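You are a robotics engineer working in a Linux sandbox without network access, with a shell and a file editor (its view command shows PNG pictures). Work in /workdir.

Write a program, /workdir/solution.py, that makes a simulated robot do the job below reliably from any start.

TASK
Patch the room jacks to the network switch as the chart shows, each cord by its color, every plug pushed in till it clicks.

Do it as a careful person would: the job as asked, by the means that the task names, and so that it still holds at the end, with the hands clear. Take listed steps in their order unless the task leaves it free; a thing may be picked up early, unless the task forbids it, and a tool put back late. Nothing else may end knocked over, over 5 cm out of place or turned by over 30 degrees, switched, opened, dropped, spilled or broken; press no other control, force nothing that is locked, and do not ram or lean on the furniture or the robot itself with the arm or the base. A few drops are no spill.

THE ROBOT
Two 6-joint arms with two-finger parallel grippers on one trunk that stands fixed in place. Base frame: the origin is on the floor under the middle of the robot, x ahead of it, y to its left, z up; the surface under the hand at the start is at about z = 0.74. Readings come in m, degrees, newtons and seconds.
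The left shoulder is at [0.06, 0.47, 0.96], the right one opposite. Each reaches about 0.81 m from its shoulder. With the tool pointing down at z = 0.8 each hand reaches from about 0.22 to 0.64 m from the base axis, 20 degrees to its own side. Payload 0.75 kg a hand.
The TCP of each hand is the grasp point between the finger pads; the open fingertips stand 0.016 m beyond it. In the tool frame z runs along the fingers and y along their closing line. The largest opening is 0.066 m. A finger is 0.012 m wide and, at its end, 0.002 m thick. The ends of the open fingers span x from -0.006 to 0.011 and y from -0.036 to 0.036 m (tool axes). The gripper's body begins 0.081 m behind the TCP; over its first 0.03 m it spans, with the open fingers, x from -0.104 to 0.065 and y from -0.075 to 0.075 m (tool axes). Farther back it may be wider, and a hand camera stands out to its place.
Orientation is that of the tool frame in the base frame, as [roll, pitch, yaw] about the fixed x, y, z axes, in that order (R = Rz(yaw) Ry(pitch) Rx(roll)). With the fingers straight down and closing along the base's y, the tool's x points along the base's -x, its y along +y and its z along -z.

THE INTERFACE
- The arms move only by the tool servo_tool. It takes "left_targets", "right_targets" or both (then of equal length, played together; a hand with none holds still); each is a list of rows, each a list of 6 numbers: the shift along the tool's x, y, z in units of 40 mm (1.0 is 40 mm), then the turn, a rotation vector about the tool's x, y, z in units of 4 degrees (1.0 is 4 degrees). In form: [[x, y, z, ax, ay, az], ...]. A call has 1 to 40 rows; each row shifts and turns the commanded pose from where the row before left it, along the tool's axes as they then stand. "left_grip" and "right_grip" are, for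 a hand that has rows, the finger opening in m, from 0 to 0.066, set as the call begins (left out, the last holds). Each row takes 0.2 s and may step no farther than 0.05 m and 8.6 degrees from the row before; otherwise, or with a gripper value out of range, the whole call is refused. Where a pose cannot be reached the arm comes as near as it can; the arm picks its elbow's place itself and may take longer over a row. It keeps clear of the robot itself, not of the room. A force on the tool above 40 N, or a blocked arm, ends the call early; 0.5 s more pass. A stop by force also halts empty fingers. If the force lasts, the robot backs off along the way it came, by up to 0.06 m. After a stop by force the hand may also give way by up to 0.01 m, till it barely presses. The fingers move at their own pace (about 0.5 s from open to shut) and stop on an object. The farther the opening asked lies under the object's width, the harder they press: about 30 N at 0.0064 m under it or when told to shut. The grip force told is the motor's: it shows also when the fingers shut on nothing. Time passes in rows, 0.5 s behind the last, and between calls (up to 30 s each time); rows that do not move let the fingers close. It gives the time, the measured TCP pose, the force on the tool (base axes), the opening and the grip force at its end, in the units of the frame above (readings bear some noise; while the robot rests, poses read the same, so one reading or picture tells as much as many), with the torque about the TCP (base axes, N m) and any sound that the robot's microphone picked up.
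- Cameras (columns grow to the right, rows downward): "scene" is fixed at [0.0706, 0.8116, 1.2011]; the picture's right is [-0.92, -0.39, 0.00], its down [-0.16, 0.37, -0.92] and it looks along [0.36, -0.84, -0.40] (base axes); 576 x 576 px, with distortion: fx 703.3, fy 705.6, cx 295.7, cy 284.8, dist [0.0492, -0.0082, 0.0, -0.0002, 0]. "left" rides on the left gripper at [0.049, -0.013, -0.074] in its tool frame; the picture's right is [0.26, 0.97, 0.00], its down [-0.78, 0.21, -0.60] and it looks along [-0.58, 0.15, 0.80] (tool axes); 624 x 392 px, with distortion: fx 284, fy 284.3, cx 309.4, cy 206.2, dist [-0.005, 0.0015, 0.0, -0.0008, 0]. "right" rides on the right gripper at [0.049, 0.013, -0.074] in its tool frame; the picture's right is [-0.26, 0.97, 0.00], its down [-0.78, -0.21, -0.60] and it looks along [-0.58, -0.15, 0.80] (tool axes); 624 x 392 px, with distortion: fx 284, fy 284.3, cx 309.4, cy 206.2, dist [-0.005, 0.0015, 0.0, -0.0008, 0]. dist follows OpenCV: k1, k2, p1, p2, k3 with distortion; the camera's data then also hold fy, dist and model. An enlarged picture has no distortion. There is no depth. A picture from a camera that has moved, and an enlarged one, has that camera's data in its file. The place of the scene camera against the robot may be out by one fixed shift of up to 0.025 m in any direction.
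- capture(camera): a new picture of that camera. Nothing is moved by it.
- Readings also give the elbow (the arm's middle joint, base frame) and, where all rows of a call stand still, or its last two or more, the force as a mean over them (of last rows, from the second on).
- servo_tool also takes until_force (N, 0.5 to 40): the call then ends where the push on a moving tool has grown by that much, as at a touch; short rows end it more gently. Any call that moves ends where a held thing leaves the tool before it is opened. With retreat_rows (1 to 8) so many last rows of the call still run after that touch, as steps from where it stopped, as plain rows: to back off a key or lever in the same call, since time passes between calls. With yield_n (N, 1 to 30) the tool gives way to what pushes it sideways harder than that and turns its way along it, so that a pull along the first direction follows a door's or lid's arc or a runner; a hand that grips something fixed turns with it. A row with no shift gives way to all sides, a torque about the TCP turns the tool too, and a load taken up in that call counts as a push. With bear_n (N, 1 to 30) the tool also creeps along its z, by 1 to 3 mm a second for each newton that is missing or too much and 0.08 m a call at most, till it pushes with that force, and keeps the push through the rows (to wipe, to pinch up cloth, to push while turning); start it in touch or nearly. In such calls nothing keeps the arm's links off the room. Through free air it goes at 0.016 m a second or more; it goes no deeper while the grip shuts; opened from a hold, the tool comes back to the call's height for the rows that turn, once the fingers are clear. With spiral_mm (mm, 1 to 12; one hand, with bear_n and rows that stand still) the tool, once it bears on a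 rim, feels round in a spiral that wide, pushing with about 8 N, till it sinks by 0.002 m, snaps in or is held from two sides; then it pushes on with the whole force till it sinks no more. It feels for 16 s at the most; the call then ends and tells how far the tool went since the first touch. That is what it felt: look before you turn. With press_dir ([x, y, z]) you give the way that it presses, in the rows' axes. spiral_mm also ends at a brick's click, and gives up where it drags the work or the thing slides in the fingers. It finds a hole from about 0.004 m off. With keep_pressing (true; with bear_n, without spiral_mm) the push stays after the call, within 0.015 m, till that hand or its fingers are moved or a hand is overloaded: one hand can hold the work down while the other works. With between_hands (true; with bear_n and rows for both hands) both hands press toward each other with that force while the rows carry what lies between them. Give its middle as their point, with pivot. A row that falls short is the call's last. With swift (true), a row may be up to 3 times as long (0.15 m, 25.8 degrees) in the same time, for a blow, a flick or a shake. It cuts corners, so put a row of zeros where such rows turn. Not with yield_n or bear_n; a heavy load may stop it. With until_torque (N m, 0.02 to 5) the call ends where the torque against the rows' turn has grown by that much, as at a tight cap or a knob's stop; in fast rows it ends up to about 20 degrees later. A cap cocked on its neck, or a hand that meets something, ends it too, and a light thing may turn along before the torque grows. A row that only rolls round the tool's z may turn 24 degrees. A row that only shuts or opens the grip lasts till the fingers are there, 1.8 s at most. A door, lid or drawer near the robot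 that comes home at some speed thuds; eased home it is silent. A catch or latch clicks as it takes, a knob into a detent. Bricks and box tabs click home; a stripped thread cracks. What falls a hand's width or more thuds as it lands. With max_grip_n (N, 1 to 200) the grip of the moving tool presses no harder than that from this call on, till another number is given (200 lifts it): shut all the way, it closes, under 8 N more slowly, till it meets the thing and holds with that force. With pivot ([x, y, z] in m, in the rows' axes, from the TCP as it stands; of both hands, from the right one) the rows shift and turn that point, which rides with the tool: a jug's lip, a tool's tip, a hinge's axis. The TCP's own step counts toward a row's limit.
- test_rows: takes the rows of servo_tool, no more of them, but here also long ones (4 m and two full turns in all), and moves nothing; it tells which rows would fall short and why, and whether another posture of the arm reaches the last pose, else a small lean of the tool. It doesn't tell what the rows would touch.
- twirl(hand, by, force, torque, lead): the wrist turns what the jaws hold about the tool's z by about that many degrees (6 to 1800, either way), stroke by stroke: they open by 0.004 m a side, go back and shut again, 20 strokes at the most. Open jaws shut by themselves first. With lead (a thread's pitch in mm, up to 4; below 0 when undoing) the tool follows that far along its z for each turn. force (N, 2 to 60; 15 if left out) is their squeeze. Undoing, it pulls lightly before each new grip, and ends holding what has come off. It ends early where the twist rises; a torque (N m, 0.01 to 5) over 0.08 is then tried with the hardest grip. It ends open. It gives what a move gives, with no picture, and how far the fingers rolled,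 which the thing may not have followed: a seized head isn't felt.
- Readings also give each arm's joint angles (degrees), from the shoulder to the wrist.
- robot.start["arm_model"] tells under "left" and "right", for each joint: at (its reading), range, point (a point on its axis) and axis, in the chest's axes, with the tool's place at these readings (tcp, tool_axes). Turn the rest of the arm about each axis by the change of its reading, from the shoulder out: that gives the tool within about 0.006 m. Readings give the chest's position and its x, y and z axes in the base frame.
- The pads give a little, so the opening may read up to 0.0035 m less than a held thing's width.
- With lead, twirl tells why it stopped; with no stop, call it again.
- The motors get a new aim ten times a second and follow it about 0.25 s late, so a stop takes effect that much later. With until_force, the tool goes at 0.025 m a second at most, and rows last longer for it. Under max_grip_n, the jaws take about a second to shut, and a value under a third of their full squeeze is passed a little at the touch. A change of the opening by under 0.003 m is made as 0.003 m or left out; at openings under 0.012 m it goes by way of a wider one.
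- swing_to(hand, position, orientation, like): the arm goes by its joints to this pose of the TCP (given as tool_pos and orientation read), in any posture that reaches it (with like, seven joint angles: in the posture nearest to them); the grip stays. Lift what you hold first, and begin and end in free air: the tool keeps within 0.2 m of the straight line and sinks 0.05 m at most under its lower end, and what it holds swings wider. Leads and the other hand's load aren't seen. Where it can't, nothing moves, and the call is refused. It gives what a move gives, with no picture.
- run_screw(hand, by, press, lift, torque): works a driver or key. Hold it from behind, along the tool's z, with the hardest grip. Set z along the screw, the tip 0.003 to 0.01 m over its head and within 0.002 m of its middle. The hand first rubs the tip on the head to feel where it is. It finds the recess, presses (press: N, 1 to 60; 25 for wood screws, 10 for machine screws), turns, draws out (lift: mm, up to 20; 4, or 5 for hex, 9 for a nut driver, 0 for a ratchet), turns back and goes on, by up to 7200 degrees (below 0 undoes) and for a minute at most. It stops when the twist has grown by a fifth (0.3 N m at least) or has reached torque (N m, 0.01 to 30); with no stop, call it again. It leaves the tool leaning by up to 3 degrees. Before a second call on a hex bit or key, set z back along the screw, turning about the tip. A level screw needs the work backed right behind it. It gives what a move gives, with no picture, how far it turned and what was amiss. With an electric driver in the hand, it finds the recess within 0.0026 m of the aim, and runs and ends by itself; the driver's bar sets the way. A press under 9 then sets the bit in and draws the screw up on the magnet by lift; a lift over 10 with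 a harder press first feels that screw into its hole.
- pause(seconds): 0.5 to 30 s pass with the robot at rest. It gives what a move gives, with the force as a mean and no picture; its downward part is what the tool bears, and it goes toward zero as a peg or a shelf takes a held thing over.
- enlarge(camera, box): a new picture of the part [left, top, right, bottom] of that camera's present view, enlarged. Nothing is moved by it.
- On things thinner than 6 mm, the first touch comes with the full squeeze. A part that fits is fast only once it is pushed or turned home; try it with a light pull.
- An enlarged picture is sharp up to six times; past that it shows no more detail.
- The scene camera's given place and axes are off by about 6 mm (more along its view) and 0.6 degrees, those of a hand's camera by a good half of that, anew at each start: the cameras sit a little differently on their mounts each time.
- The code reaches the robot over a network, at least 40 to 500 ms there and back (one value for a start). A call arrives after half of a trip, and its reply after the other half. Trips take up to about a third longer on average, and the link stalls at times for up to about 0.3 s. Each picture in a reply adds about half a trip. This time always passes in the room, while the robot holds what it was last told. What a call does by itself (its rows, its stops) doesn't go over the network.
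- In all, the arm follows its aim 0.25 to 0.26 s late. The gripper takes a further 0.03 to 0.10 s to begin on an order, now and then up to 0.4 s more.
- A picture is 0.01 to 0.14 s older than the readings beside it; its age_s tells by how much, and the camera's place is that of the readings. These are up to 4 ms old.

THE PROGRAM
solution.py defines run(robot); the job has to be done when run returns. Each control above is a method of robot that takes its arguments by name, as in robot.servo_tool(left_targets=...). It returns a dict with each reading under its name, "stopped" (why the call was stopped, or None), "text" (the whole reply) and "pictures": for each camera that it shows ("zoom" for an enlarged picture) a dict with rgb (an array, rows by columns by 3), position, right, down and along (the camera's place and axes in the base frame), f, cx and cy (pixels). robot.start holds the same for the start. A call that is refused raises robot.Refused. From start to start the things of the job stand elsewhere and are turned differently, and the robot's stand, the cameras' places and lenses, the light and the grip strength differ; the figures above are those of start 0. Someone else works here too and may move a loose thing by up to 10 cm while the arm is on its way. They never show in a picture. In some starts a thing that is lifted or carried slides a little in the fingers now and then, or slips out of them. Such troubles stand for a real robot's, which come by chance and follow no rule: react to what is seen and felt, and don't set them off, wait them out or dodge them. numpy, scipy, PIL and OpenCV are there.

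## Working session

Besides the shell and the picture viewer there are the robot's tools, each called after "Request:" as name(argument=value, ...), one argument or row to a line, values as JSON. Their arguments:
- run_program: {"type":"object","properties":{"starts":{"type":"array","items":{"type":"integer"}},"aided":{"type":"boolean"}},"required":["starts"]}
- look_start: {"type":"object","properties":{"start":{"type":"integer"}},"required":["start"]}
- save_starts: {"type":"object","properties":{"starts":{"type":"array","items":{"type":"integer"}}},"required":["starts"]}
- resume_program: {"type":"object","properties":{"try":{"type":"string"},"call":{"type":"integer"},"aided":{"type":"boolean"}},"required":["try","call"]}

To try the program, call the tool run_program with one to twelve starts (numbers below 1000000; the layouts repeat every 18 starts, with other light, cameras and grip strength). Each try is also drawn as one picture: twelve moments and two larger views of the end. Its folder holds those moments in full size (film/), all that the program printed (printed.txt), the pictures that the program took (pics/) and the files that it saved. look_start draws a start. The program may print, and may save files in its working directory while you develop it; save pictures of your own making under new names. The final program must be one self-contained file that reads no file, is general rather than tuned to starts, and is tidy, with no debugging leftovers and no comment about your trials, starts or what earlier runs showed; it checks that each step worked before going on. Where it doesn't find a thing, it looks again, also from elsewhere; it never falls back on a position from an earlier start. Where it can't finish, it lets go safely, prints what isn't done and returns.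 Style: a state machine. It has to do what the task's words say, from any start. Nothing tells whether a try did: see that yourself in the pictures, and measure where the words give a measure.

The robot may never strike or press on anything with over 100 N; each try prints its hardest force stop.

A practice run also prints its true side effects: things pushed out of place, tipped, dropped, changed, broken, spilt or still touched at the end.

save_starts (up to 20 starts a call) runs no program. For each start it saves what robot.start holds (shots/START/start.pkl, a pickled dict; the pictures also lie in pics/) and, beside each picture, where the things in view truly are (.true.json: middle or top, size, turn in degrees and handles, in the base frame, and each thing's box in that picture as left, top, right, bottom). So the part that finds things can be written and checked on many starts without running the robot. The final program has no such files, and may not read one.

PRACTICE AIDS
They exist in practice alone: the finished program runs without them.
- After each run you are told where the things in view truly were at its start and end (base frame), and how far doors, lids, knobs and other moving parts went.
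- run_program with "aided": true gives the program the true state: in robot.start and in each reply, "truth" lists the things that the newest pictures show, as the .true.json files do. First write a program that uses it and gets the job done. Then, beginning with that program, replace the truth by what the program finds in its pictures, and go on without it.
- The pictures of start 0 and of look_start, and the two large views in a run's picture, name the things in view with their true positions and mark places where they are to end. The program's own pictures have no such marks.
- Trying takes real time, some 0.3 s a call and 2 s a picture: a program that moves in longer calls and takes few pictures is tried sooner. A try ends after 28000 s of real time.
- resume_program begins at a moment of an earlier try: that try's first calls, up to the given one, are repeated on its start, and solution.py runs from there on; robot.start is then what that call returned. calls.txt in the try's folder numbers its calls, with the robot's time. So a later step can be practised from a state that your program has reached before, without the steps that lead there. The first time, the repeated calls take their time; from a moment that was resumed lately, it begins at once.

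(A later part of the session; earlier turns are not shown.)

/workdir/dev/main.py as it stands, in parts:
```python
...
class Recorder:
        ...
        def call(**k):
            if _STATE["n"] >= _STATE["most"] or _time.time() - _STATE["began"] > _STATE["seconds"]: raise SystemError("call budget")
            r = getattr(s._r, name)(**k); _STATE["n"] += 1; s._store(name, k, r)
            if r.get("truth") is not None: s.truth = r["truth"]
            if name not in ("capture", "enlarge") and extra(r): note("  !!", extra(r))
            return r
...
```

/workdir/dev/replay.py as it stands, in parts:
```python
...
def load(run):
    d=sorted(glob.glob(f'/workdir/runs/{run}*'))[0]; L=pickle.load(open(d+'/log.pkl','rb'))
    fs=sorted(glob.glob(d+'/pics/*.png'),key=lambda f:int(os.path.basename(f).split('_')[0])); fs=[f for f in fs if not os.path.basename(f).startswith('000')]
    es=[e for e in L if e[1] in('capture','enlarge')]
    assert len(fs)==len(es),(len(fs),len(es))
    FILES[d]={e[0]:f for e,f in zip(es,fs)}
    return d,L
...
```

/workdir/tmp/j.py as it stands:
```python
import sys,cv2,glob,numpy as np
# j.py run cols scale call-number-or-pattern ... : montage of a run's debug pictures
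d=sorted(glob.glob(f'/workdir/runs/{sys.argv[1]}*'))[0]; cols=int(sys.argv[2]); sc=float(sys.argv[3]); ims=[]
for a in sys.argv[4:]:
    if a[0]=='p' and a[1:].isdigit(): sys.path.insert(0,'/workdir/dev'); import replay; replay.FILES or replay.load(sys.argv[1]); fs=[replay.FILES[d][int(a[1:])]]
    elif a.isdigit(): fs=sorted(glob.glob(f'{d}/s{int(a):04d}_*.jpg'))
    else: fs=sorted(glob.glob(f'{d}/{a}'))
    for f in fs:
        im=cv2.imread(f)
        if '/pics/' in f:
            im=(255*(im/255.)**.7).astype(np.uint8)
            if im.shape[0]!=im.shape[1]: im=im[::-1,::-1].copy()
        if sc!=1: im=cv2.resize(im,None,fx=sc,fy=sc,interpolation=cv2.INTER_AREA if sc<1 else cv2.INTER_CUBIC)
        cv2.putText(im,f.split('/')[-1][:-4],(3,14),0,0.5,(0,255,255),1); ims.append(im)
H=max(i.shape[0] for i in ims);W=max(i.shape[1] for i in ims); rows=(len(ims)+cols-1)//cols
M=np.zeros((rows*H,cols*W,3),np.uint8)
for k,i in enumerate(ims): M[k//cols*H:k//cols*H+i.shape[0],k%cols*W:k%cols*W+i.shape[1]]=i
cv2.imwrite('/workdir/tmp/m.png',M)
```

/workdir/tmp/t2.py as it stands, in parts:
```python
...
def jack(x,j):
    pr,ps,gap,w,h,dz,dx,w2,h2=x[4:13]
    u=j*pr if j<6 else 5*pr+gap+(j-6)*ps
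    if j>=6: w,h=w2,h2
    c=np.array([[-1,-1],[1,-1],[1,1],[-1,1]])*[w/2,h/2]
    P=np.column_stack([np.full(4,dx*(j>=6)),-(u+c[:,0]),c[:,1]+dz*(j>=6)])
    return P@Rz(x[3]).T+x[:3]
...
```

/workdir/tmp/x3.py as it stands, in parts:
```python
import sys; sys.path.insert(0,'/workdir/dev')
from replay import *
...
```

```bash
cd /workdir && awk '/start39/,0' tmp/o1.txt | sed "s/\['stopped in row/STOP/g; s/ hand): the for*//g" | cut -c1-200
```

```text
== /workdir/runs/027_start39

48 L red(-51,81,-54)>1 g(-0,-25,0) aim OK@19
82 L red(-108,64,-55)>8 g(-0,-38,0) aim 108: STOP 2 (left OK@27
117 L green(-75,-9,93)>7 g(-8,-18,0) aim 141: STOP 3 (left OK@19
150 L green(-122,-10,88)>3 g(-0,-18,0) aim OK@19
211 L yellow(-214,35,-100)>5 g(-0,-25,0) aim OK@19
264 L yellow(-41,-14,-49)>10 g(26,-34,-0) rest(-85,-200,-24) !275: take MISSED
291 L yellow(-13,-13,-36)>10 g(40,0,0) rest(-190,-100,-36) !303: take MISSED
318 L yellow(-13,-13,-36)>10 g(40,0,0) rest(-190,-100,-36) !329: take BLOCKED
345 L blue(-261,37,144)>0 g(28,-25,0) !356: take BLOCKED
381 L blue(-261,37,144)>0 g(28,-18,-0) !391: take BLOCKED
416 L blue(-261,37,144)>0 g(-0,0,180) rest(-115,180,119) 424: STOP 8 (left !424: take the left CUT
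449 L blue(-261,37,144)>0 g(28,-25,0) !459: take BLOCKED
476 L blue(-239,37,135)>0 g(-0,0,180) rest(-145,140,110)
500 L blue(-264,66,131)>0 g(-0,0,180) rest(-175,160,106)
521 L yellow(-14,-15,-44)>10 g(32,0,0) rest(-190,-140,-44)
544 R yellow(-207,-163,-88)>10 g(-0,-18,0) aim OK@19
605 L blue(-156,108,94)>6 g(-0,-38,0) !615: take BLOCKED
639 L blue(-173,123,98)>6 g(28,-25,0) !650: take MISSED
674 L blue(-196,117,113)>6 g(-0,0,0) rest(-190,40,88) !686: lift NOHOLD
721 L blue(-183,83,108)>6 g(-0,-32,0) !733: take MISSED
765 L blue(-191,103,108)>6 g(-0,-38,0)
768 L blue(-190,108,107)>6 g(25,0,180) rest(-115,80,82)
770 L blue(-193,104,108)>6 g(-0,-38,0) !780: take BLOCKED
803 L blue(-192,104,108)>6 g(8,-32,0) aim OK@15
834 L blue(-169,97,101)>0 g(-0,-18,0) aim OK@15 verify861 withdraw868
== /workdir/runs/027_start40

46 L red(-23,105,-64)>1 g(22,-18,-0) aim OK@19
83 L red(-72,106,-6)>8 g(-0,-18,0) rest(-100,20,20) 99: ['heard: thud']
106 L red(-89,-27,-52)>8 g(-0,-18,0) rest(-160,-120,-52)
129 R green(-81,-54,92)>7 g(-8,-38,0) aim OK@15
163 L green(-30,-48,34)>3 g(-32,0,0) rest(-85,-20,9)
185 L green(-84,6,36)>3 g(-8,-25,0) aim OK@23
220 R red(-164,-120,-77)>8 g(-0,-25,0) aim OK@19
254 L yellow(-25,-6,-98)>5 g(32,0,0) rest(-100,-0,-98)
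275 L yellow(-69,-14,-93)>5 g(8,-18,0) aim 300: STOP 3 (left 301: STOP 4 (left OK@27
329 L yellow(-145,-43,-109)>10 g(-0,-32,0) rest(-145,-160,-84)
348 R yellow(-141,-160,-85)>10 g(-0,-25,0) aim OK@19
382 R blue(-169,-34,90)>6 g(-0,0,0) rest(-190,-80,90)
402 R blue(-157,-43,109)>6 g(-0,-38,0) aim OK@19
436 L blue(-224,6,106)>0 g(8,-18,0) aim 463: STOP 4 (left OK@27 verify467 withdraw473
== /workdir/runs/027_start41

41 L red(-66,65,-95)>1 g(8,-18,0) aim OK@23
77 L red(-114,71,-88)>8 g(-0,-18,0) rest(-100,-100,-63)
99 R red(-104,-96,-65)>8 g(-0,-25,0) aim OK@23
135 R green(-76,-112,105)>7 g(-16,-25,-0) aim OK@23
170 L green(-30,-69,-8)>3 g(-0,-32,0) !181: take BLOCKED
188 L green(-18,-63,-3)>3 g(-0,-38,0) aim OK@19
222 R blue(-153,-30,98)>6 g(-0,-38,0) !236: carry the hand has no room at the jack
248 R blue(-146,-61,98)>6 g(-0,-32,0) aim OK@19
282 L blue(-177,-7,83)>0 g(-0,-18,0) aim OK@23
316 L yellow(-219,81,-100)>5 g(-0,-25,0) aim OK@19 !348: choose NOPLAN !351: choose NOPLAN !354: choose NOPLAN !357: choose NOPLAN !360: choose NOPLAN !363: choose no plug that can be taken 
== /workdir/runs/027_start42

46 L green(-52,-43,82)>7 g(-8,-18,0) aim OK@23
80 L green(-94,-27,69)>3 g(-0,-25,0) aim OK@19
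138 L red(-74,55,-115)>1 g(-0,0,0) rest(-130,120,-115)
184 L red(-107,88,-117)>1 g(-0,-18,0) aim OK@15
241 L red(-126,40,-97)>8 g(-0,-32,0) aim OK@11
298 L yellow(-214,4,-85)>5 g(-16,-18,0) 303: ["left hand out of reach, approached as !303: take the left CUT
333 L yellow(-214,4,-85)>5 g(-22,-25,-0) aim aim OK@23
404 L yellow(-163,-3,-114)>10 g(-0,-38,0) !416: take MISSED
447 L yellow(-173,-32,-125)>10 g(-0,-32,0) aim OK@15 !503: choose NOPLAN !530: choose NOPLAN !557: choose NOPLAN !584: choose NOPLAN !611: choose NOPLAN !638: choose no plug that can be take
== /workdir/runs/027_start43

54 L yellow(-38,-22,-89)>5 g(16,-32,0) aim OK@11
89 L yellow(-32,-27,-26)>10 g(16,-25,0) aim OK@19
124 R green(-52,-179,66)>7 g(-0,-18,0) rest(-85,-100,66)
150 L red(-44,85,-120)>1 g(13,18,180) rest(-115,120,-120)
176 L red(-82,103,-108)>1 g(8,-18,0) aim OK@15
212 L red(-79,28,-85)>8 g(-0,-25,0) aim OK@19
249 L green(-87,-154,56)>7 g(-0,-18,0) !259: take BLOCKED
269 L green(-78,-158,49)>7 g(-8,-25,0) 281: STOP 5 (left hand): the hel !281: lift the left CUT
292 L green(-73,-180,40)>7 g(-8,-25,0) aim OK@19
325 L blue(-196,-34,98)>6 g(16,-25,0) aim OK@23
359 L green(-32,-4,42)>3 g(-22,-18,0) !370: take MISSED
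377 L green(-6,-19,22)>3 g(-24,0,0) rest(-85,120,22) !387: take BLOCKED
392 L blue(-11,5,42)>0 g(-15,0,0) rest(-70,160,17) !402: take BLOCKED
407 L green(-6,-19,22)>3 g(-24,0,0) rest(-85,120,22) !418: take MISSED
424 L blue(-11,5,42)>0 g(-15,0,180) rest(-70,40,42)
443 L blue(-65,39,50)>0 g(-0,-18,0) !456: carry the hand has no room at the jack
465 L blue(-66,36,54)>0 g(-0,-38,0) !467: choose NOPLAN
470 L blue(-66,36,54)>0 g(-0,-38,0) !472: choose NOPLAN
475 L blue(-66,36,55)>0 g(-0,-38,0) !477: choose NOPLAN
480 L blue(-66,36,55)>0 g(-0,-38,0) !482: choose NOPLAN
485 L blue(-67,36,55)>0 g(-0,-38,0) !487: choose NOPLAN
490 L blue(-67,37,54)>0 g(-0,-38,0) !492: choose NOPLAN
495 L blue(-66,36,55)>0 g(-0,-38,0) !497: choose NOPLAN
500 L blue(-67,36,55)>0 g(-0,-38,0) !502: choose NOPLAN !504: choose NOPLAN
507 L blue(-66,36,54)>0 g(-0,-38,0) !509: peek NOTTHERE
512 L blue(-66,36,55)>0 g(-0,-18,0) 526: STOP 13 (left !526: carry the left CUT
538 L blue(-76,12,55)>0 g(-0,-38,0) !540: peek NOTTHERE
543 L blue(-76,12,53)>0 g(-0,-18,0) !556: carry BADSIT
566 L green(-39,-5,46)>3 g(-22,-25,-0) aim OK@15
597 L blue(-133,96,43)>0 g(-0,0,0) rest(-100,140,43)
616 L blue(-107,126,26)>0 g(-0,0,0) rest(-70,180,26)
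635 L blue(-88,158,12)>0 g(-25,0,0) rest(-115,180,12) 646: STOP 2 (left hand): the hel !646: take MISSED
652 L blue(-81,146,7)>0 g(25,0,0) rest(-70,180,7)
671 L blue(-81,167,13)>0 g(25,0,0) rest(-85,200,13)
690 L blue(-92,178,18)>0 g(-25,0,0) rest(-115,200,18)
709 L blue(-124,193,31)>0 g(25,0,0) rest(-70,200,31) withdraw728
== /workdir/runs/027_start44

41 R green(-69,-145,101)>7 g(-0,-32,0) 51: STOP 6 (right !51: take the right CUT
56 L red(-72,62,-76)>1 g(-0,-25,0) aim OK@27
95 R red(-109,49,-56)>8 g(28,-18,-0) !109: carry BADSIT
117 L red(-109,49,-56)>8 g(-0,-18,0) rest(-85,-40,-56)
141 R red(-82,-43,-56)>8 g(-0,-25,0) aim OK@23
174 R green(-68,-145,101)>7 g(-8,-25,0) aim OK@23
208 L green(-23,-54,32)>3 g(-32,0,180) rest(-70,20,7)
229 L green(-63,42,36)>3 g(-8,-25,0) aim aim OK@19
278 L yellow(-125,-40,-75)>5 g(-0,-32,0) aim OK@23
312 R yellow(-172,-52,-74)>10 g(-0,-25,0) !326: carry BADSIT
339 R yellow(-188,-32,-93)>10 g(-0,-18,0) !353: find_jack NOHOLD
364 R yellow(-142,-44,-42)>10 g(-0,-32,0)
366 R blue(-237,-111,93)>6 g(16,-25,0) aim OK@23 !399: choose NOPLAN !401: choose NOPLAN !403: choose NOPLAN !405: choose NOPLAN !407: choose NOPLAN
410 R yellow(-140,-46,-40)>10 g(-0,-32,0) aim aim aim aim aim !481: push the plug doesn't go in
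493 R yellow(-144,-57,-32)>10 g(-0,-25,0) !495: choose NOPLAN !498: choose NOPLAN !501: choose NOPLAN !504: choose NOPLAN !507: choose NOPLAN !510: choose NOPLAN 
== /workdir/runs/027_start45

59 L red(-43,76,-68)>1 g(8,-18,0) aim OK@19
93 L red(-84,69,-67)>8 g(-0,-38,0) aim OK@15
150 R green(-56,-143,86)>7 g(-0,-38,0) aim aim aim aim 213: STOP 3 (right 214: STOP 5 (right 215: STOP 5 (right 216: STOP 4 (right 219: STOP 3 (right !219: push the right CUT 221:
```

```bash
cd /workdir && show() { awk -v a=$2 -v b=$3 '{n=$1; gsub(/[\[\]]/,"",n); if (n+0>=a && n+0<=b) print}' runs/$1/log.txt | sed 's/  */ /g' | cut -c1-${4:-190}; }; cat > tmp/l.sh <<'EOF'
#!/bin/sh
# l.sh RUN from to [width] : a part of a run's log
awk -v a=$2 -v b=$3 '{n=$1; gsub(/[\[\]]/,"",n); if (n+0>=a && n+0<=b) print}' /workdir/runs/$1/log.txt | sed 's/  */ /g; s/\[ /[/g; s/ \]/]/g' | grep -v "calib misfit\|option" | cut -c1-${4:-170}
EOF
chmod +x tmp/l.sh; tmp/l.sh 027_start36 54 92 230 | grep -v travel
```

```text
[54] plug yellow [-217.6 3.8 -41. 0.4 0.1 -85.6] 0.89 0.93
[54] STATE choose
[54] PLAN left green [-31.3 -93.8 -43.6 0. 0. 61.] jack 7 grasp [-22. -18. 0.] 20 rest None 2.9
[54] STATE peek
[56] sight plug [-1.7 -0.8 1.5 6. -1. 0.2] 0.95 1.0 0.04889992779120879
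[57] way in [0.0, 0.06, 0.07, 0.08, 0.09, 0.1, 0.11, 0.11, 0.12, 0.14, 0.15] 0 False
[57] STATE take
[59] sight plug [-0.6 -0.7 -0.9 -0.4 0.6 -0.2] 0.95 1.0 None
[61] sight plug [-0.1 -0.3 -0.2 -0.3 0.2 0.] 0.96 1.0 0.09258863516308584
[63] sight plug [0.2 -0.2 -0.4 0. -0. -0.1] 0.95 1.0 0.10818674175319237
[64] landed [1.1 0. 0.2 -0.1 -0.2 0.1] [-3.7 6.5 0.1]
[65] closed 0.0129 [1. -1.2 -1.4 0.1 -0.2 0.1] [-1.32 1.85 0.09]
[65] STATE lift
[66] STATE carry
[67] held [2.1 0. -0.7 -2.8 -2. -0.9] 0.84 0.13277318868189428
[68] STATE find_jack
[69] held [2. 0.1 -0.6 -2.8 -1.9 -0.4] 0.84 0.16721334883971262
[70] jack [-0.9 0.3 -0.9 0.5 -1.6 0.5] 1.0 1.0 71
[70] STATE aim
[72] held [1.7 0.1 -0.4 -2.2 -1.5 -0.2] 0.84 0.17597690068605365
[73] jack [0.2 0.1 -0.2 -0.2 -0.6 -0.1] 0.92 1.0 45
[73] STATE enter
[74] tip in [0.5 -0.4 -0.1 -0.1 0.1 -0.2] [-2. 0. -2.] False
[75] tip circle [3.2 -0.3 -0.8 0.1 -0.1 0.3] [-3. -5. 6.] False
[75] STATE push
[76] tip 7 N [3.3 -0.3 -0.7 0. 0.1 -0.] [-19. 13. 5.] False
[77] tip 11 N [5. -0.2 -0.6 0.2 -0.1 -0.2] [-26. 18. 2.] False
[78] tip 15 N [5.7 0.2 -0.5 0.2 -0.1 -0.4] [-27. 13. 2.] False
[79] tip 19 N [6.2 0.3 -0.5 0.2 -0.2 -0.5] [-32. 15. 2.] False
[80] !! ['stopped in row 3 (left hand): the force on the tool passed its limit at 40 N (the readings are from after the stop); the commanded pose is now the measured one']
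[80] tip 23 N [6.5 -0.4 -0.4 0.2 -0.2 -0.4] [-37. 18. 3.] False
[83] !! ['stopped in row 4 (left hand): the force on the tool passed its limit at 40 N (the readings are from after the stop); the commanded pose is now the measured one']
[83] SETBACK push the left arm's move was cut short
[83] STATE recover
[83] STATE lay_back
[85] !! ['stopped in row 5 (left hand): the force on the tool passed its limit at 40 N (the readings are from after the stop); the commanded pose is now the measured one']
[85] SETBACK lay_back the left arm's move was cut short
[85] STATE recover
[85] STATE lay_back
[87] !! ['stopped in row 5 (left hand): the force on the tool passed its limit at 40 N (the readings are from after the stop); the commanded pose is now the measured one']
[87] SETBACK lay_back the left arm's move was cut short
[87] STATE recover
[87] STATE lay_back
[89] !! ['stopped in row 4 (left hand): the force on the tool passed its limit at 40 N (the readings are from after the stop); the commanded pose is now the measured one']
[89] SETBACK lay_back the left arm's move was cut short
[89] STATE recover
[89] STATE lay_back
[91] !! ['stopped in row 4 (left hand): the force on the tool passed its limit at 40 N (the readings are from after the stop); the commanded pose is now the measured one']
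[91] SETBACK lay_back the left arm's move was cut short
[91] STATE recover
[91] STATE lay_back
```

```bash
cd /workdir && tmp/l.sh 027_start45 160 222 | grep -v "travel\|STATE"
```

```text
[160] landed [-0.3 -1.4 -1.4 0. 0. 0.1] [-4. -3.9 0.1]
[161] closed 0.0128 [-0.8 -1.4 -1.4 0.1 -0.1 0.1] [-0.22 -1.41 0.08]
[163] held [1.1 0.1 -1.7 0.4 -0.7 -0.3] 0.8 0.10994826404858395
[165] held [1. 0.2 -1.6 0.3 -0.6 0.3] 0.76 0.17492336713871073
[166] jack [-0.6 0.3 0.7 -0.5 -1.9 -1.2] 1.0 1.0 64
[168] held [1. 0.2 -1.6 0.3 -0.7 0.3] 0.76 0.18082946296062782
[169] jack [-0.5 0.2 4. 0.2 -0.5 -0.] 0.08 0.5 13
[170] tip in [-0.3 0.5 -1.2 -0. 0.3 0.1] [4. 8. -1.] False
[171] tip circle [1.9 0.8 -1.2 -0.1 -0.2 0.1] [-15. -21. 3.] False
[172] tip 7 N [2. 0.8 -1.2 -0.2 -0.1 0.2] [-17. -16. 4.] False
[173] tip 11 N [4.2 0.7 -1.3 -0.4 -0.1 0.3] [-21. -18. 2.] False
[174] tip 15 N [4.5 0.7 -1.4 -0.4 -0.1 0.4] [-26. -17. 4.] False
[175] tip 19 N [4.7 0.6 -1.4 -0.3 -0.1 0.4] [-30. -18. 4.] False
[180] held [1.1 0.5 -0.8 0.9 -5.2 1.3] 0.77 0.1853552595498207
[181] jack [0.3 -0.1 -0.5 0.1 -1.7 -0.7] 1.0 1.0 60
[183] held [1.1 0.5 -0.8 1. -5.2 1.2] 0.78 0.1658671438983605
[184] jack [-0. -0. -0. 0.2 -0.4 -0.] 0.0 1.0 11
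[185] tip in [-1.9 2.3 -1.8 -0.1 -0. 0.1] [10. 23. 1.] False
[186] tip circle [0.9 1.5 -1.1 0. -0.1 0.3] [-18. -23. 3.] False
[187] tip 7 N [1.4 1.4 -1. 0. 0.1 0.2] [-21. -23. 3.] False
[192] held [1.1 0.2 0.6 0.7 -10.1 0.1] 0.77 0.17478466371342927
[193] jack [-0.1 -0.1 -0.2 -0.1 -1.6 -0.3] 1.0 1.0 52
[195] held [0.7 0.2 0.7 0.2 -10.3 -0.1] 0.78 0.15588890593846905
[196] jack [0. -2.5 1.5 0. 0. 0.] 0.08 0.0 0
[197] tip in [-2.6 -1. -7.9 -0.5 0.3 0.5] [1. 3. -3.] False
[198] tip circle [-2.3 -3.4 -17.7 -1.6 0.8 0.2] [-16. -18. -2.] False
[199] tip 7 N [-2.5 -3.7 -19.5 -1.6 0.8 0.3] [2. 17. -3.] False
[204] held [1. 0.2 0.6 0.6 -10.2 0.1] 0.78 0.1572019358040005
[205] jack [0.1 0.6 0.7 0. -1.8 0.1] 1.0 1.0 64
[207] held [0.6 0.2 0.7 0.1 -10.3 -0.1] 0.78 0.15423992615752902
[208] jack [-0.3 -0.1 4. 0.1 -0.1 -0.] 0.03 0.42 11
[209] tip in [-0.3 1.1 0.9 -0. -0. -0.1] [10. 22. 3.] False
[210] tip circle [4.4 0.7 0.5 -0.1 -0.3 0.4] [-7. -2. 4.] False
[211] tip 7 N [4.4 0.7 0.5 -0.2 -0. 0.] [-23. -24. 3.] False
[212] tip 11 N [5.7 0.8 0.5 -0.2 -0. 0.2] [-22. -14. 4.] False
[213] !! ['stopped in row 3 (right hand): the force on the tool passed its limit at 40 N (the readings are from after the stop); the commanded pose is now the measured on
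[213] tip 15 N [5.8 1.1 0.7 -0.3 -0. 0.2] [-26. -15. 4.] False
[214] !! ['stopped in row 5 (right hand): the force on the tool passed its limit at 40 N (the readings are from after the stop); the commanded pose is now the measured on
[214] tip 19 N [6.2 0.6 1.8 -0.2 -0.1 0.2] [-26. -10. -5.] False
[215] !! ['stopped in row 5 (right hand): the force on the tool passed its limit at 40 N (the readings are from after the stop); the commanded pose is now the measured on
[215] tip 23 N [7.5 1. 1.6 -0.1 -0.5 0.2] [-20. 3. -6.] False
[216] !! ['stopped in row 4 (right hand): the force on the tool passed its limit at 40 N (the readings are from after the stop); the commanded pose is now the measured on
[216] tip 27 N [7.6 1.1 1.8 -0.1 -0.5 0.1] [-34. -17. -9.] False
[219] !! ['stopped in row 3 (right hand): the force on the tool passed its limit at 40 N (the readings are from after the stop); the commanded pose is now the measured on
[219] SETBACK push the right arm's move was cut short
[221] !! ['stopped in row 4 (right hand): the force on the tool passed its limit at 40 N (the readings are from after the stop); the commanded pose is now the measured on
[221] SETBACK lay_back the right arm's move was cut short
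```

```bash
cd /workdir && python3 tmp/j.py 027_start36 3 0.7 72 73 81 && cp tmp/m.png tmp/m1.png && python3 tmp/j.py 027_start45 3 0.7 166 168 169 176 184 217 && python3 -c "
import cv2,numpy as np
cv2.imwrite('/workdir/tmp/m.png',np.vstack([cv2.imread('/workdir/tmp/m1.png'),cv2.imread('/workdir/tmp/m.png')]))"; tmp/l.sh 027_start36 80 125 260 | grep -v "STATE" | cut -c1-120 | head -50
```

```text
[80] !! ['stopped in row 3 (left hand): the force on the tool passed its limit at 40 N (the readings are from after the 
[80] tip 23 N [6.5 -0.4 -0.4 0.2 -0.2 -0.4] [-37. 18. 3.] False
[83] !! ['stopped in row 4 (left hand): the force on the tool passed its limit at 40 N (the readings are from after the 
[83] SETBACK push the left arm's move was cut short
[85] !! ['stopped in row 5 (left hand): the force on the tool passed its limit at 40 N (the readings are from after the 
[85] SETBACK lay_back the left arm's move was cut short
[87] !! ['stopped in row 5 (left hand): the force on the tool passed its limit at 40 N (the readings are from after the 
[87] SETBACK lay_back the left arm's move was cut short
[89] !! ['stopped in row 4 (left hand): the force on the tool passed its limit at 40 N (the readings are from after the 
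[89] SETBACK lay_back the left arm's move was cut short
[91] !! ['stopped in row 4 (left hand): the force on the tool passed its limit at 40 N (the readings are from after the 
[91] SETBACK lay_back the left arm's move was cut short
[93] !! ['stopped in row 4 (left hand): the force on the tool passed its limit at 40 N (the readings are from after the 
[93] SETBACK lay_back the left arm's move was cut short
[95] !! ['stopped in row 4 (left hand): the force on the tool passed its limit at 40 N (the readings are from after the 
[95] SETBACK lay_back the left arm's move was cut short
[97] !! ['stopped in row 5 (left hand): the force on the tool passed its limit at 40 N (the readings are from after the 
[97] SETBACK lay_back the left arm's move was cut short
[99] !! ['stopped in row 5 (left hand): the force on the tool passed its limit at 40 N (the readings are from after the 
[99] SETBACK lay_back the left arm's move was cut short
[101] !! ['stopped in row 5 (left hand): the force on the tool passed its limit at 40 N (the readings are from after the
[101] SETBACK lay_back the left arm's move was cut short
[103] !! ['stopped in row 4 (left hand): the force on the tool passed its limit at 40 N (the readings are from after the
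[103] SETBACK lay_back the left arm's move was cut short
[105] !! ['stopped in row 5 (left hand): the force on the tool passed its limit at 40 N (the readings are from after the
[105] SETBACK lay_back the left arm's move was cut short
[107] !! ['stopped in row 4 (left hand): the force on the tool passed its limit at 40 N (the readings are from after the
[107] SETBACK lay_back the left arm's move was cut short
[109] !! ['stopped in row 5 (left hand): the force on the tool passed its limit at 40 N (the readings are from after the
[109] SETBACK lay_back the left arm's move was cut short
[111] !! ['stopped in row 4 (left hand): the force on the tool passed its limit at 40 N (the readings are from after the
[111] SETBACK lay_back the left arm's move was cut short
[113] !! ['stopped in row 5 (left hand): the force on the tool passed its limit at 40 N (the readings are from after the
[113] SETBACK lay_back the left arm's move was cut short
[115] travel left miss [7.2 -2.2 4.5] lag [0.41 0.28 -1.26 0.24 0.06 0.26] [10. -14. -0.]
[116] travel left miss [8.7 -1.9 7.6] lag [0.62 -0.08 -1.33 0.06 0.19 0.83] [1. -3. -2.]
[118] travel left miss [7.3 -1.3 3.8] lag [0.47 0.29 -1.15 0.42 0.06 0.38] [4. -6. -3.]
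[120] travel left miss [-0.4 -0.7 0.2] lag [-0.05 -0.03 0.01 -0.02 -0.11 -0.2] [6. -14. -1.]
[121] travel left miss [-0. 0.2 -0.6] lag [-0.01 0.06 0.02 0.06 0.01 -0.03] [3. -5. -2.]
[122] travel left miss [0.5 -0.6 1.8] lag [0.1 0.07 -0.46 -0.18 0.38 0.37] [1. -6. -0.]
[123] panel left 0.8 400
[124] plug green [-13.8 -92.8 -40.2 -3.8 -0.7 52.5] 0.97 1.0
[125] plug green [-22.9 -52.8 -40.2 -1.5 -0.9 41.3] 0.93 1.0
[125] PLAN left red [-59.9 89.8 -43.6 0. 0. -53.3] jack 1 grasp [-0. -18. 0.] 22 rest None 3.6
```

View /workdir/tmp/m.png

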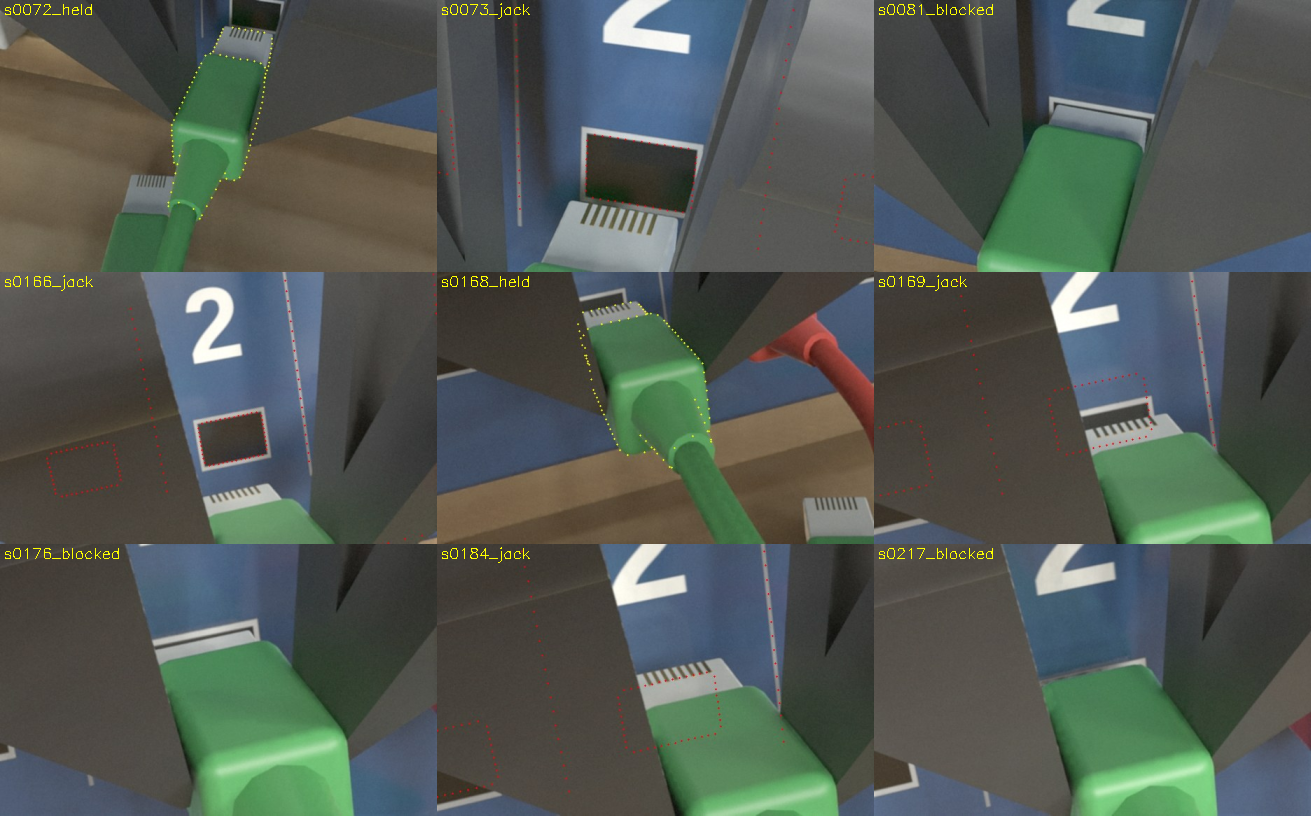

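```bash
cd /workdir && cat > tmp/p1.py <<'EOF'
import sys,re,glob,numpy as np
# p1.py run : one line per push
for d in sorted(glob.glob(f'/workdir/runs/{sys.argv[1]}*')):
    line='';held='';jack=''
    for l in open(d+'/log.txt'):
        l=re.sub(r'\s+',' ',l.strip()); n=l.split(']')[0][1:]
        arr=[[float(x) for x in a.split()] for a in re.findall(r'\[([-\d\. e]+)\]',l)[1:]] if ' tip ' in l or ' held ' in l or ' jack [' in l or 'PLAN' in l else None
        if ' PLAN ' in l: m=re.match(r'\[(\d+)\] PLAN (\w)\w+ (\w+) .*? jack (\d+) grasp \[(.*?)\]',l); plan=f"{m[2].upper()}{m[4]:>2} g{int(arr[1][0])},{int(-arr[1][1])}"
        elif ' held [' in l: held=arr[0]
        elif ' jack [' in l: jack=l.split(']')[-1].split()
        elif ' tip in ' in l:
            if line: print(line)
            line=f"{d[-2:]}:{n} {plan} h({held[3]:.0f},{held[4]:.0f},{held[5]:.0f}){'' if float(jack[0])>=.4 else ' X'} |"
        elif ' tip ' in l:
            line+=f" {arr[0][0]:.1f}"+(f"/{np.linalg.norm(arr[1]):.0f}" if 'True' in l else '')+('*' if 'True' in l else '')
    print(line)
EOF
python3 tmp/p1.py 027 | cut -c1-110
```

```text
34:87 R 7 g-8,25 h(-2,-1,1) | 6.1 6.5 8.0 9.3 10.6 13.0/30*
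34:146 L 1 g0,25 h(0,-1,-0) | 4.0 5.5 5.7 8.2 11.9 13.9/34*
34:209 R 8 g0,25 h(0,-4,-0) | 5.7 7.0 9.6 12.0/31*
34:264 L 3 g0,25 h(0,-4,-0) | 3.9 5.4 6.5 7.8 10.9 13.3/34*
34:299 R 6 g8,18 h(0,-4,1) | 5.7 6.9 8.7 10.1 12.4/28*
34:355 L 0 g0,38 h(0,-4,0) X | 5.2 6.7 8.7 11.8/20*
34:386 L 5 g-8,38 h(3,-0,0) | 2.5 2.5 3.5 4.1
34:400 L 5 g-8,38 h(2,-4,0) | 4.8 4.9 6.5 9.1 11.5/31*
35:76 L 1 g16,25 h(1,-2,-0) | 4.5 6.9 8.3 9.8 12.8/25*
35:110 L 8 g0,32 h(0,-1,-0) | 5.1 6.7 7.9 10.6 13.3/37*
35:215 L 7 g0,32 h(0,2,-0) X | 6.6 7.9 10.6 13.1/29*
35:296 L 3 g0,18 h(2,14,0) | 3.8 5.7 7.3 8.4 10.5 12.8/25*
35:402 L 6 g0,25 h(-0,-0,0) | 4.9 7.0 8.0 10.5 13.3/30*
35:434 L 0 g0,25 h(1,-2,-0) | 4.1 5.2 7.0 8.0 10.2 12.8/35*
35:491 L 5 g0,32 h(-0,-0,-1) | 4.2 4.9 6.0 8.6 10.7/30*
35:529 L10 g16,38 h(2,27,5) X | -1.6 -1.6
35:612 L10 g22,32 h(2,1,-0) | 4.4 5.7 6.6 8.6 12.9/30*
36:74 L 7 g-22,18 h(-2,-2,-0) | 3.2 3.3 5.0 5.7 6.2 6.5
36:145 L 1 g0,18 h(0,-1,-1) | 6.1 7.9 10.0 12.0/26*
36:196 L 8 g0,18 h(-0,-0,0) | 4.9 7.2 10.7 13.4/36*
36:253 L 5 g-8,18 h(-0,-4,-1) | 4.7 6.3 8.0 11.3/26*
36:337 R10 g0,25 h(-1,6,-0) | 7.0 8.1 8.8 10.7 13.3/28*
36:402 L 6 g0,18 h(0,-1,0) | 4.2 5.5 6.0 6.3 9.9 12.1/39*
36:437 L 0 g28,18 h(3,-1,1) | 4.5 5.8 6.7 7.9 11.4/27*
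37:114 L 7 g0,25 h(-0,-0,0) | 3.4 5.2 5.5 7.1 10.0 12.5/40*
37:148 L 3 g0,25 h(1,13,0) | 5.4 6.5 8.1 11.2/22*
37:179 L 1 g8,18 h(2,-1,-0) | 4.9 6.1 6.5 8.3 8.6 10.9 12.6/40*
37:215 L 8 g16,38 h(2,6,1) | 5.4 5.8 6.2 7.7 9.7 11.5/37*
37:248 L 6 g0,25 h(-0,-0,1) | 4.7 5.1 6.7 8.0 11.1/32*
37:304 L 0 g0,25 h(-1,-1,1) | 4.3 5.7 6.5 7.0 7.3 7.9 12.2/29*
37:337 L 5 g0,25 h(1,-1,-0) | 2.1 3.4 4.3 5.5 6.4 7.5 10.4/41*
37:415 L10 g0,32 h(-2,-0,-1) | 3.1 3.2 4.3 4.5 4.7
37:430 L10 g0,32 h(-1,-5,-0) X | 4.0 4.6 5.0 5.8 7.1 9.1 9.2 9.9 10.3
38:64 L 1 g28,18 h(4,-2,0) | 4.5 7.9 9.2 11.6 13.8/33*
38:100 R 7 g-16,25 h(-2,-2,1) | 5.0 6.4 7.8 8.3 12.2/28*
38:157 R 8 g0,18 h(0,-1,-0) | 4.7 5.7 6.8 8.6 11.1/27*
38:189 R 6 g0,32 h(-0,0,0) | 3.0 3.0 4.6 5.2 5.6
38:204 R 6 g0,32 h(-0,-4,1) | -0.5 -0.4
38:216 R 6 g0,32 h(0,-6,0) | 2.7 2.8 4.8 6.0 7.5 10.7/40*
38:276 L 0 g-16,32 h(-3,0,0) | 5.2 7.2 9.1 12.4/21*
38:315 L 5 g0,25 h(-1,-1,-1) | 5.6 6.7 8.8 12.0/22*
39:68 L 1 g0,25 h(0,-1,-0) | 4.8 5.9 7.3 9.8 12.0/34*
39:102 L 8 g0,38 h(1,2,-0) | 4.2 4.2 5.4 6.0 8.0 7.7 13.0/28*
39:137 L 7 g-8,18 h(0,-0,0) | 5.7 6.9 8.3 9.5 12.7/15*
39:170 L 3 g0,18 h(-0,-1,-0) | 6.1 7.2 8.3 11.2 13.0/31*
39:232 L 5 g0,25 h(-0,-0,-0) | 4.1 4.5 5.5 7.3 10.0/30*
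39:565 R10 g0,18 h(1,14,-0) | 4.8 5.6 6.3 6.8 10.6/29*
39:823 L 6 g8,32 h(1,-1,1) | 6.2 7.2 9.2 12.1/24*
39:854 L 0 g0,18 h(-2,6,0) | 6.0 7.7 8.8 12.5/25*
40:67 L 1 g22,18 h(-3,-2,0) | 4.4 6.3 7.5 8.5 11.7/29*
40:150 R 7 g-8,38 h(-1,-5,-0) | 6.3 7.2 9.2 12.2/32*
40:205 L 3 g-8,25 h(-0,5,-0) | 4.7 4.7 5.2 6.3 8.7 11.2/32*
40:241 R 8 g0,25 h(2,-1,0) | 4.6 6.1 8.6 10.9 13.7/33*
40:295 L 5 g8,18 h(-0,-4,-1) | 3.6 4.5 4.6 6.3 7.3 9.1 11.6/27*
40:369 R10 g0,25 h(-0,13,-1) | 5.3 6.6 7.7 9.8 12.3/31*
40:422 R 6 g0,38 h(0,-4,0) | 7.0 7.4 8.6 9.1 12.1/30*
40:457 L 0 g8,18 h(-5,-1,0) | 6.3 7.7 8.2 8.6 9.1 9.6 13.8/27*
41:62 L 1 g8,18 h(1,-1,0) | 3.4 3.9 5.3 5.8 7.9 11.4/32*
41:120 R 8 g0,25 h(0,-4,-0) | 4.0 6.3 6.8 7.8 8.9 13.0/29*
41:155 R 7 g-16,25 h(3,0,0) | 5.8 6.4 7.2 8.4 9.7 12.0/31*
41:208 L 3 g0,38 h(-0,2,-0) | 4.3 4.9 6.3 9.1 11.5/26*
41:268 R 6 g0,32 h(2,-13,0) | 5.5 7.1 8.1 10.2 12.3/33*
41:303 L 0 g0,18 h(0,-0,1) | 4.6 5.4 6.0 7.8 10.7 12.6/35*
41:336 L 5 g0,25 h(-0,-0,-0) | 4.0 4.0 4.3 5.0 10.5/24*
42:66 L 7 g-8,18 h(-2,-1,-0) | 4.9 5.2 6.2 7.4 8.8 11.7/40*
42:100 L 3 g0,25 h(-0,-1,-1) | 6.1 6.7 8.0 9.0 12.6/21*
42:205 L 1 g0,18 h(-1,-0,-0) | 6.3 8.4 10.0 12.2/24*
42:263 L 8 g0,32 h(1,10,-0) | 5.6 6.9 11.5/22*
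42:354 L 5 g-22,25 h(-4,-0,-1) | 1.4 1.5
42:366 L 5 g-22,25 h(-2,-5,-0) | 4.5 6.5 7.4 8.6 11.1 13.5/28*
42:468 L10 g0,32 h(0,-0,-1) | 6.6 7.1 9.4 12.1/23*
43:75 L 5 g16,32 h(1,-1,-0) | 5.4 6.3 9.7/23*
43:109 L10 g16,25 h(2,-1,-1) | 6.2 7.4 8.6 10.9 12.9/34*
43:196 L 1 g8,18 h(-2,-1,-1) | 6.1 7.7 8.9 12.0/22*
43:233 L 8 g0,25 h(0,11,-0) | 4.9 5.9 6.8 9.5 11.7/29*
43:312 L 7 g-8,25 h(-1,-2,-0) | 5.1 6.0 7.1 7.3 11.0/28*
43:345 L 6 g16,25 h(-2,0,-0) | 4.5 6.4 8.0 10.1 11.2 13.2/34*
43:586 L 3 g-22,25 h(0,5,-0) | 6.8 8.1 10.4 13.5/22*
44:77 L 1 g0,25 h(-0,-0,-1) | 5.1 7.0 7.9 8.2 9.1 11.8 14.0/37*
44:162 R 8 g0,25 h(0,0,-0) | 4.8 5.7 7.4 7.8 11.0 13.1/31*
44:194 R 7 g-8,25 h(0,-1,0) | 5.3 6.5 6.8 7.3 10.2 14.1/35*
44:249 L 3 g-8,25 h(-2,7,0) | 3.5 3.5 4.3 4.6 5.2
44:264 L 3 g-8,25 h(-1,3,-1) X | 6.0 6.3 8.1 10.8 12.6/35*
44:298 L 5 g0,32 h(0,-0,-1) | 6.2 6.8 7.4 7.7 8.6 12.3/32*
44:386 R 6 g16,25 h(-1,-1,1) | 4.5 4.9 5.7 6.9 10.3 11.9/37*
44:430 R10 g0,32 h(-1,2,0) X | -0.3 -0.2
44:442 R10 g0,32 h(-0,2,1) X | -2.0 -1.9
44:454 R10 g0,32 h(-0,1,0) X | -2.3 -2.3
44:466 R10 g0,32 h(0,1,0) X | -2.7 -2.7
44:478 R10 g0,32 h(-0,1,0) X | -2.5 -2.5
45:79 L 1 g8,18 h(0,-4,-0) | 4.5 5.6 6.5 7.8 12.1/27*
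45:113 L 8 g0,38 h(1,0,-1) X | 6.0 6.8 8.2 11.5/24*
45:170 R 7 g0,38 h(0,-1,0) X | 1.9 2.0 4.2 4.5 4.7
45:185 R 7 g0,38 h(1,-5,1) X | 0.9 1.4
45:197 R 7 g0,38 h(0,-10,-0) X | -2.3 -2.5
45:209 R 7 g0,38 h(0,-10,-0) X | 4.4 4.4 5.7 5.8 6.2 7.5 7.6
```

```bash
cd /workdir && for d in runs/027_start*; do grep -B1 "sits badly\|no room at" $d/log.txt | grep held | sed "s/^/${d#runs/027_start} /; s/  */ /g" | cut -c1-90; done; cat > tmp/jj.py <<'EOF'
import sys,cv2,glob,numpy as np
# jj.py run cols scale start:call[:name] ... : montage over several starts
run=sys.argv[1]; cols=int(sys.argv[2]); sc=float(sys.argv[3]); ims=[]
for a in sys.argv[4:]:
    p=a.split(':'); d=sorted(glob.glob(f'/workdir/runs/{run}_start{p[0]}'))[0]
    for n in p[1].split(','):
        if n[0]=='p':
            sys.path.insert(0,'/workdir/dev'); import replay; replay.load(f'{run}_start{p[0]}'); fs=[replay.FILES[d][int(n[1:])]]
        else: fs=sorted(glob.glob(f'{d}/s{int(n):04d}_*.jpg'))[:1]
        for f in fs:
            im=cv2.imread(f)
            if '/pics/' in f: im=(255*(im/255.)**.7).astype(np.uint8)[::-1,::-1].copy()
            if sc!=1: im=cv2.resize(im,None,fx=sc,fy=sc,interpolation=cv2.INTER_AREA if sc<1 else cv2.INTER_CUBIC)
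            cv2.putText(im,p[0]+':'+f.split('/')[-1][:-4],(3,14),0,0.5,(0,255,255),1); ims.append(im)
H=max(i.shape[0] for i in ims);W=max(i.shape[1] for i in ims); rows=(len(ims)+cols-1)//cols
M=np.zeros((rows*H,cols*W,3),np.uint8)
for k,i in enumerate(ims): M[k//cols*H:k//cols*H+i.shape[0],k%cols*W:k%cols*W+i.shape[1]]=i
cv2.imwrite('/workdir/tmp/m.png',M)
EOF
python3 tmp/jj.py 027 4 0.55 34:55 35:266,350,373,461,536,561,583 37:274,364,386 38:244 41:236 43:556 44:109,326
```

```text
34 [55] held [ 4.1 0.2 -6.2 1.9 1.7 -0.5] 0.58 0.22003341473208077
35 [266] held [ 2.5 0.8 -7.9 -0.6 8.9 0.6] 0.66 0.13093294034655104
35 [350] held [ 0.8 0.1 4.8 0.9 13.7 -0.4] 0.88 0.07701125289343232
35 [373] held [-0.6 0. -5. -0.4 15.1 -0.9] 0.49 0.0058104934822348926
35 [461] held [ 2.2 0.4 0.3 1.5 7.5 -0.7] 0.4 0.01246119824084401
35 [536] held [-2.7 1.8 -8.5 2.6 23.5 5.1] 0.79 None
35 [561] held [ 8.3 1.2 -7.2 2.1 3.2 0.5] 0.44 0.04262286109853729
35 [583] held [-0. 0.2 -4.8 1.4 1.7 -0. ] 0.86 0.18166075606601914
37 [274] held [ 1.6 1.4 -5.2 0.5 13.6 0.9] 0.4 0.000824938198711507
37 [364] held [ 4.8 1.5 -3.7 4.9 14.7 3.6] 0.48 None
37 [386] held [ 7.1 0.9 0.2 3.3 -16.5 -0.2] 0.64 0.11372597628569212
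38 [244] held [ 4.3 0.7 -5.3 5.1 -0.8 0.7] 0.86 0.16554005196054988
41 [236] held [-0.9 -0.7 0.2 -2. 16.2 -2.8] 0.64 None
43 [456] held [ 0.2 0.6 -5.7 2.4 12.4 0.6] 0.87 0.17005889386353437
43 [556] held [ -1.9 -0.4 4.2 -1.2 -13.7 0.1] 0.4 0.021832615541458714
44 [109] held [ 0.7 0.2 -4.9 2.1 -1.1 0.9] 0.69 0.1748847065146332
44 [326] held [ 5.4 -0.7 0.3 -2.5 -1.3 -0.8] 0.44 0.008515221520143976
```

View /workdir/tmp/m.png

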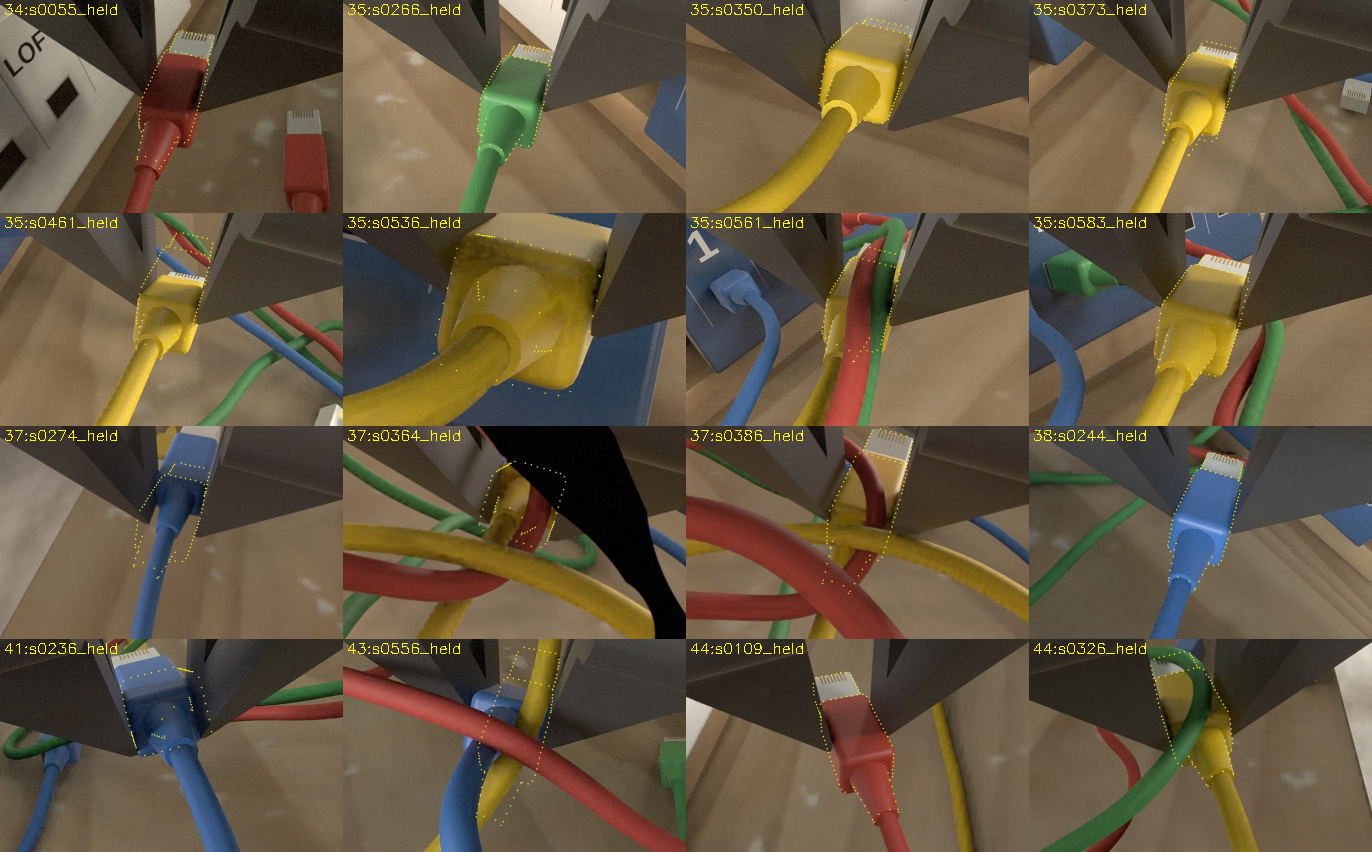

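```bash
cd /workdir && for s in 34 38 41 44; do ls runs/027_start$s | grep scan | sed 's/s0*//; s/_scan.jpg//' | tr '\n' ' ' | cut -c1-200; echo; done; python3 tmp/jj.py 027 3 0.72 34:365,411,457 38:168,229,355 41:315,345 44:277,311,398,494
```

```text
33 63 99 123 158 179 187 219 239 276 310 331 365 411 437 440 443 457 460 462 464 466 468 470 472 474 476 478 480 482 484 486 488 490 492 494 496 498 

35 75 79 111 115 134 168 228 252 255 286 288 290 293 325 328 331 335 355 358 360 362 364 366 368 370 372 374 376 378 380 382 385 387 389 391 393 395 397 399 401 

31 39 74 77 95 99 132 135 167 186 219 244 279 282 315 347 350 353 356 359 362 365 368 371 374 377 380 383 386 389 392 395 398 401 404 407 410 

33 56 90 93 95 117 136 139 141 174 206 227 275 277 310 312 334 337 363 398 401 403 405 407 409 491 497 500 503 506 509 512 515 518 521 524 527 530 533 
```

```bash
cd /workdir && python3 tmp/jj.py 027 3 0.75 34:365,411,457 38:168,228,355 41:315,347 44:277,310,398,497
```

```text
(no output)
```

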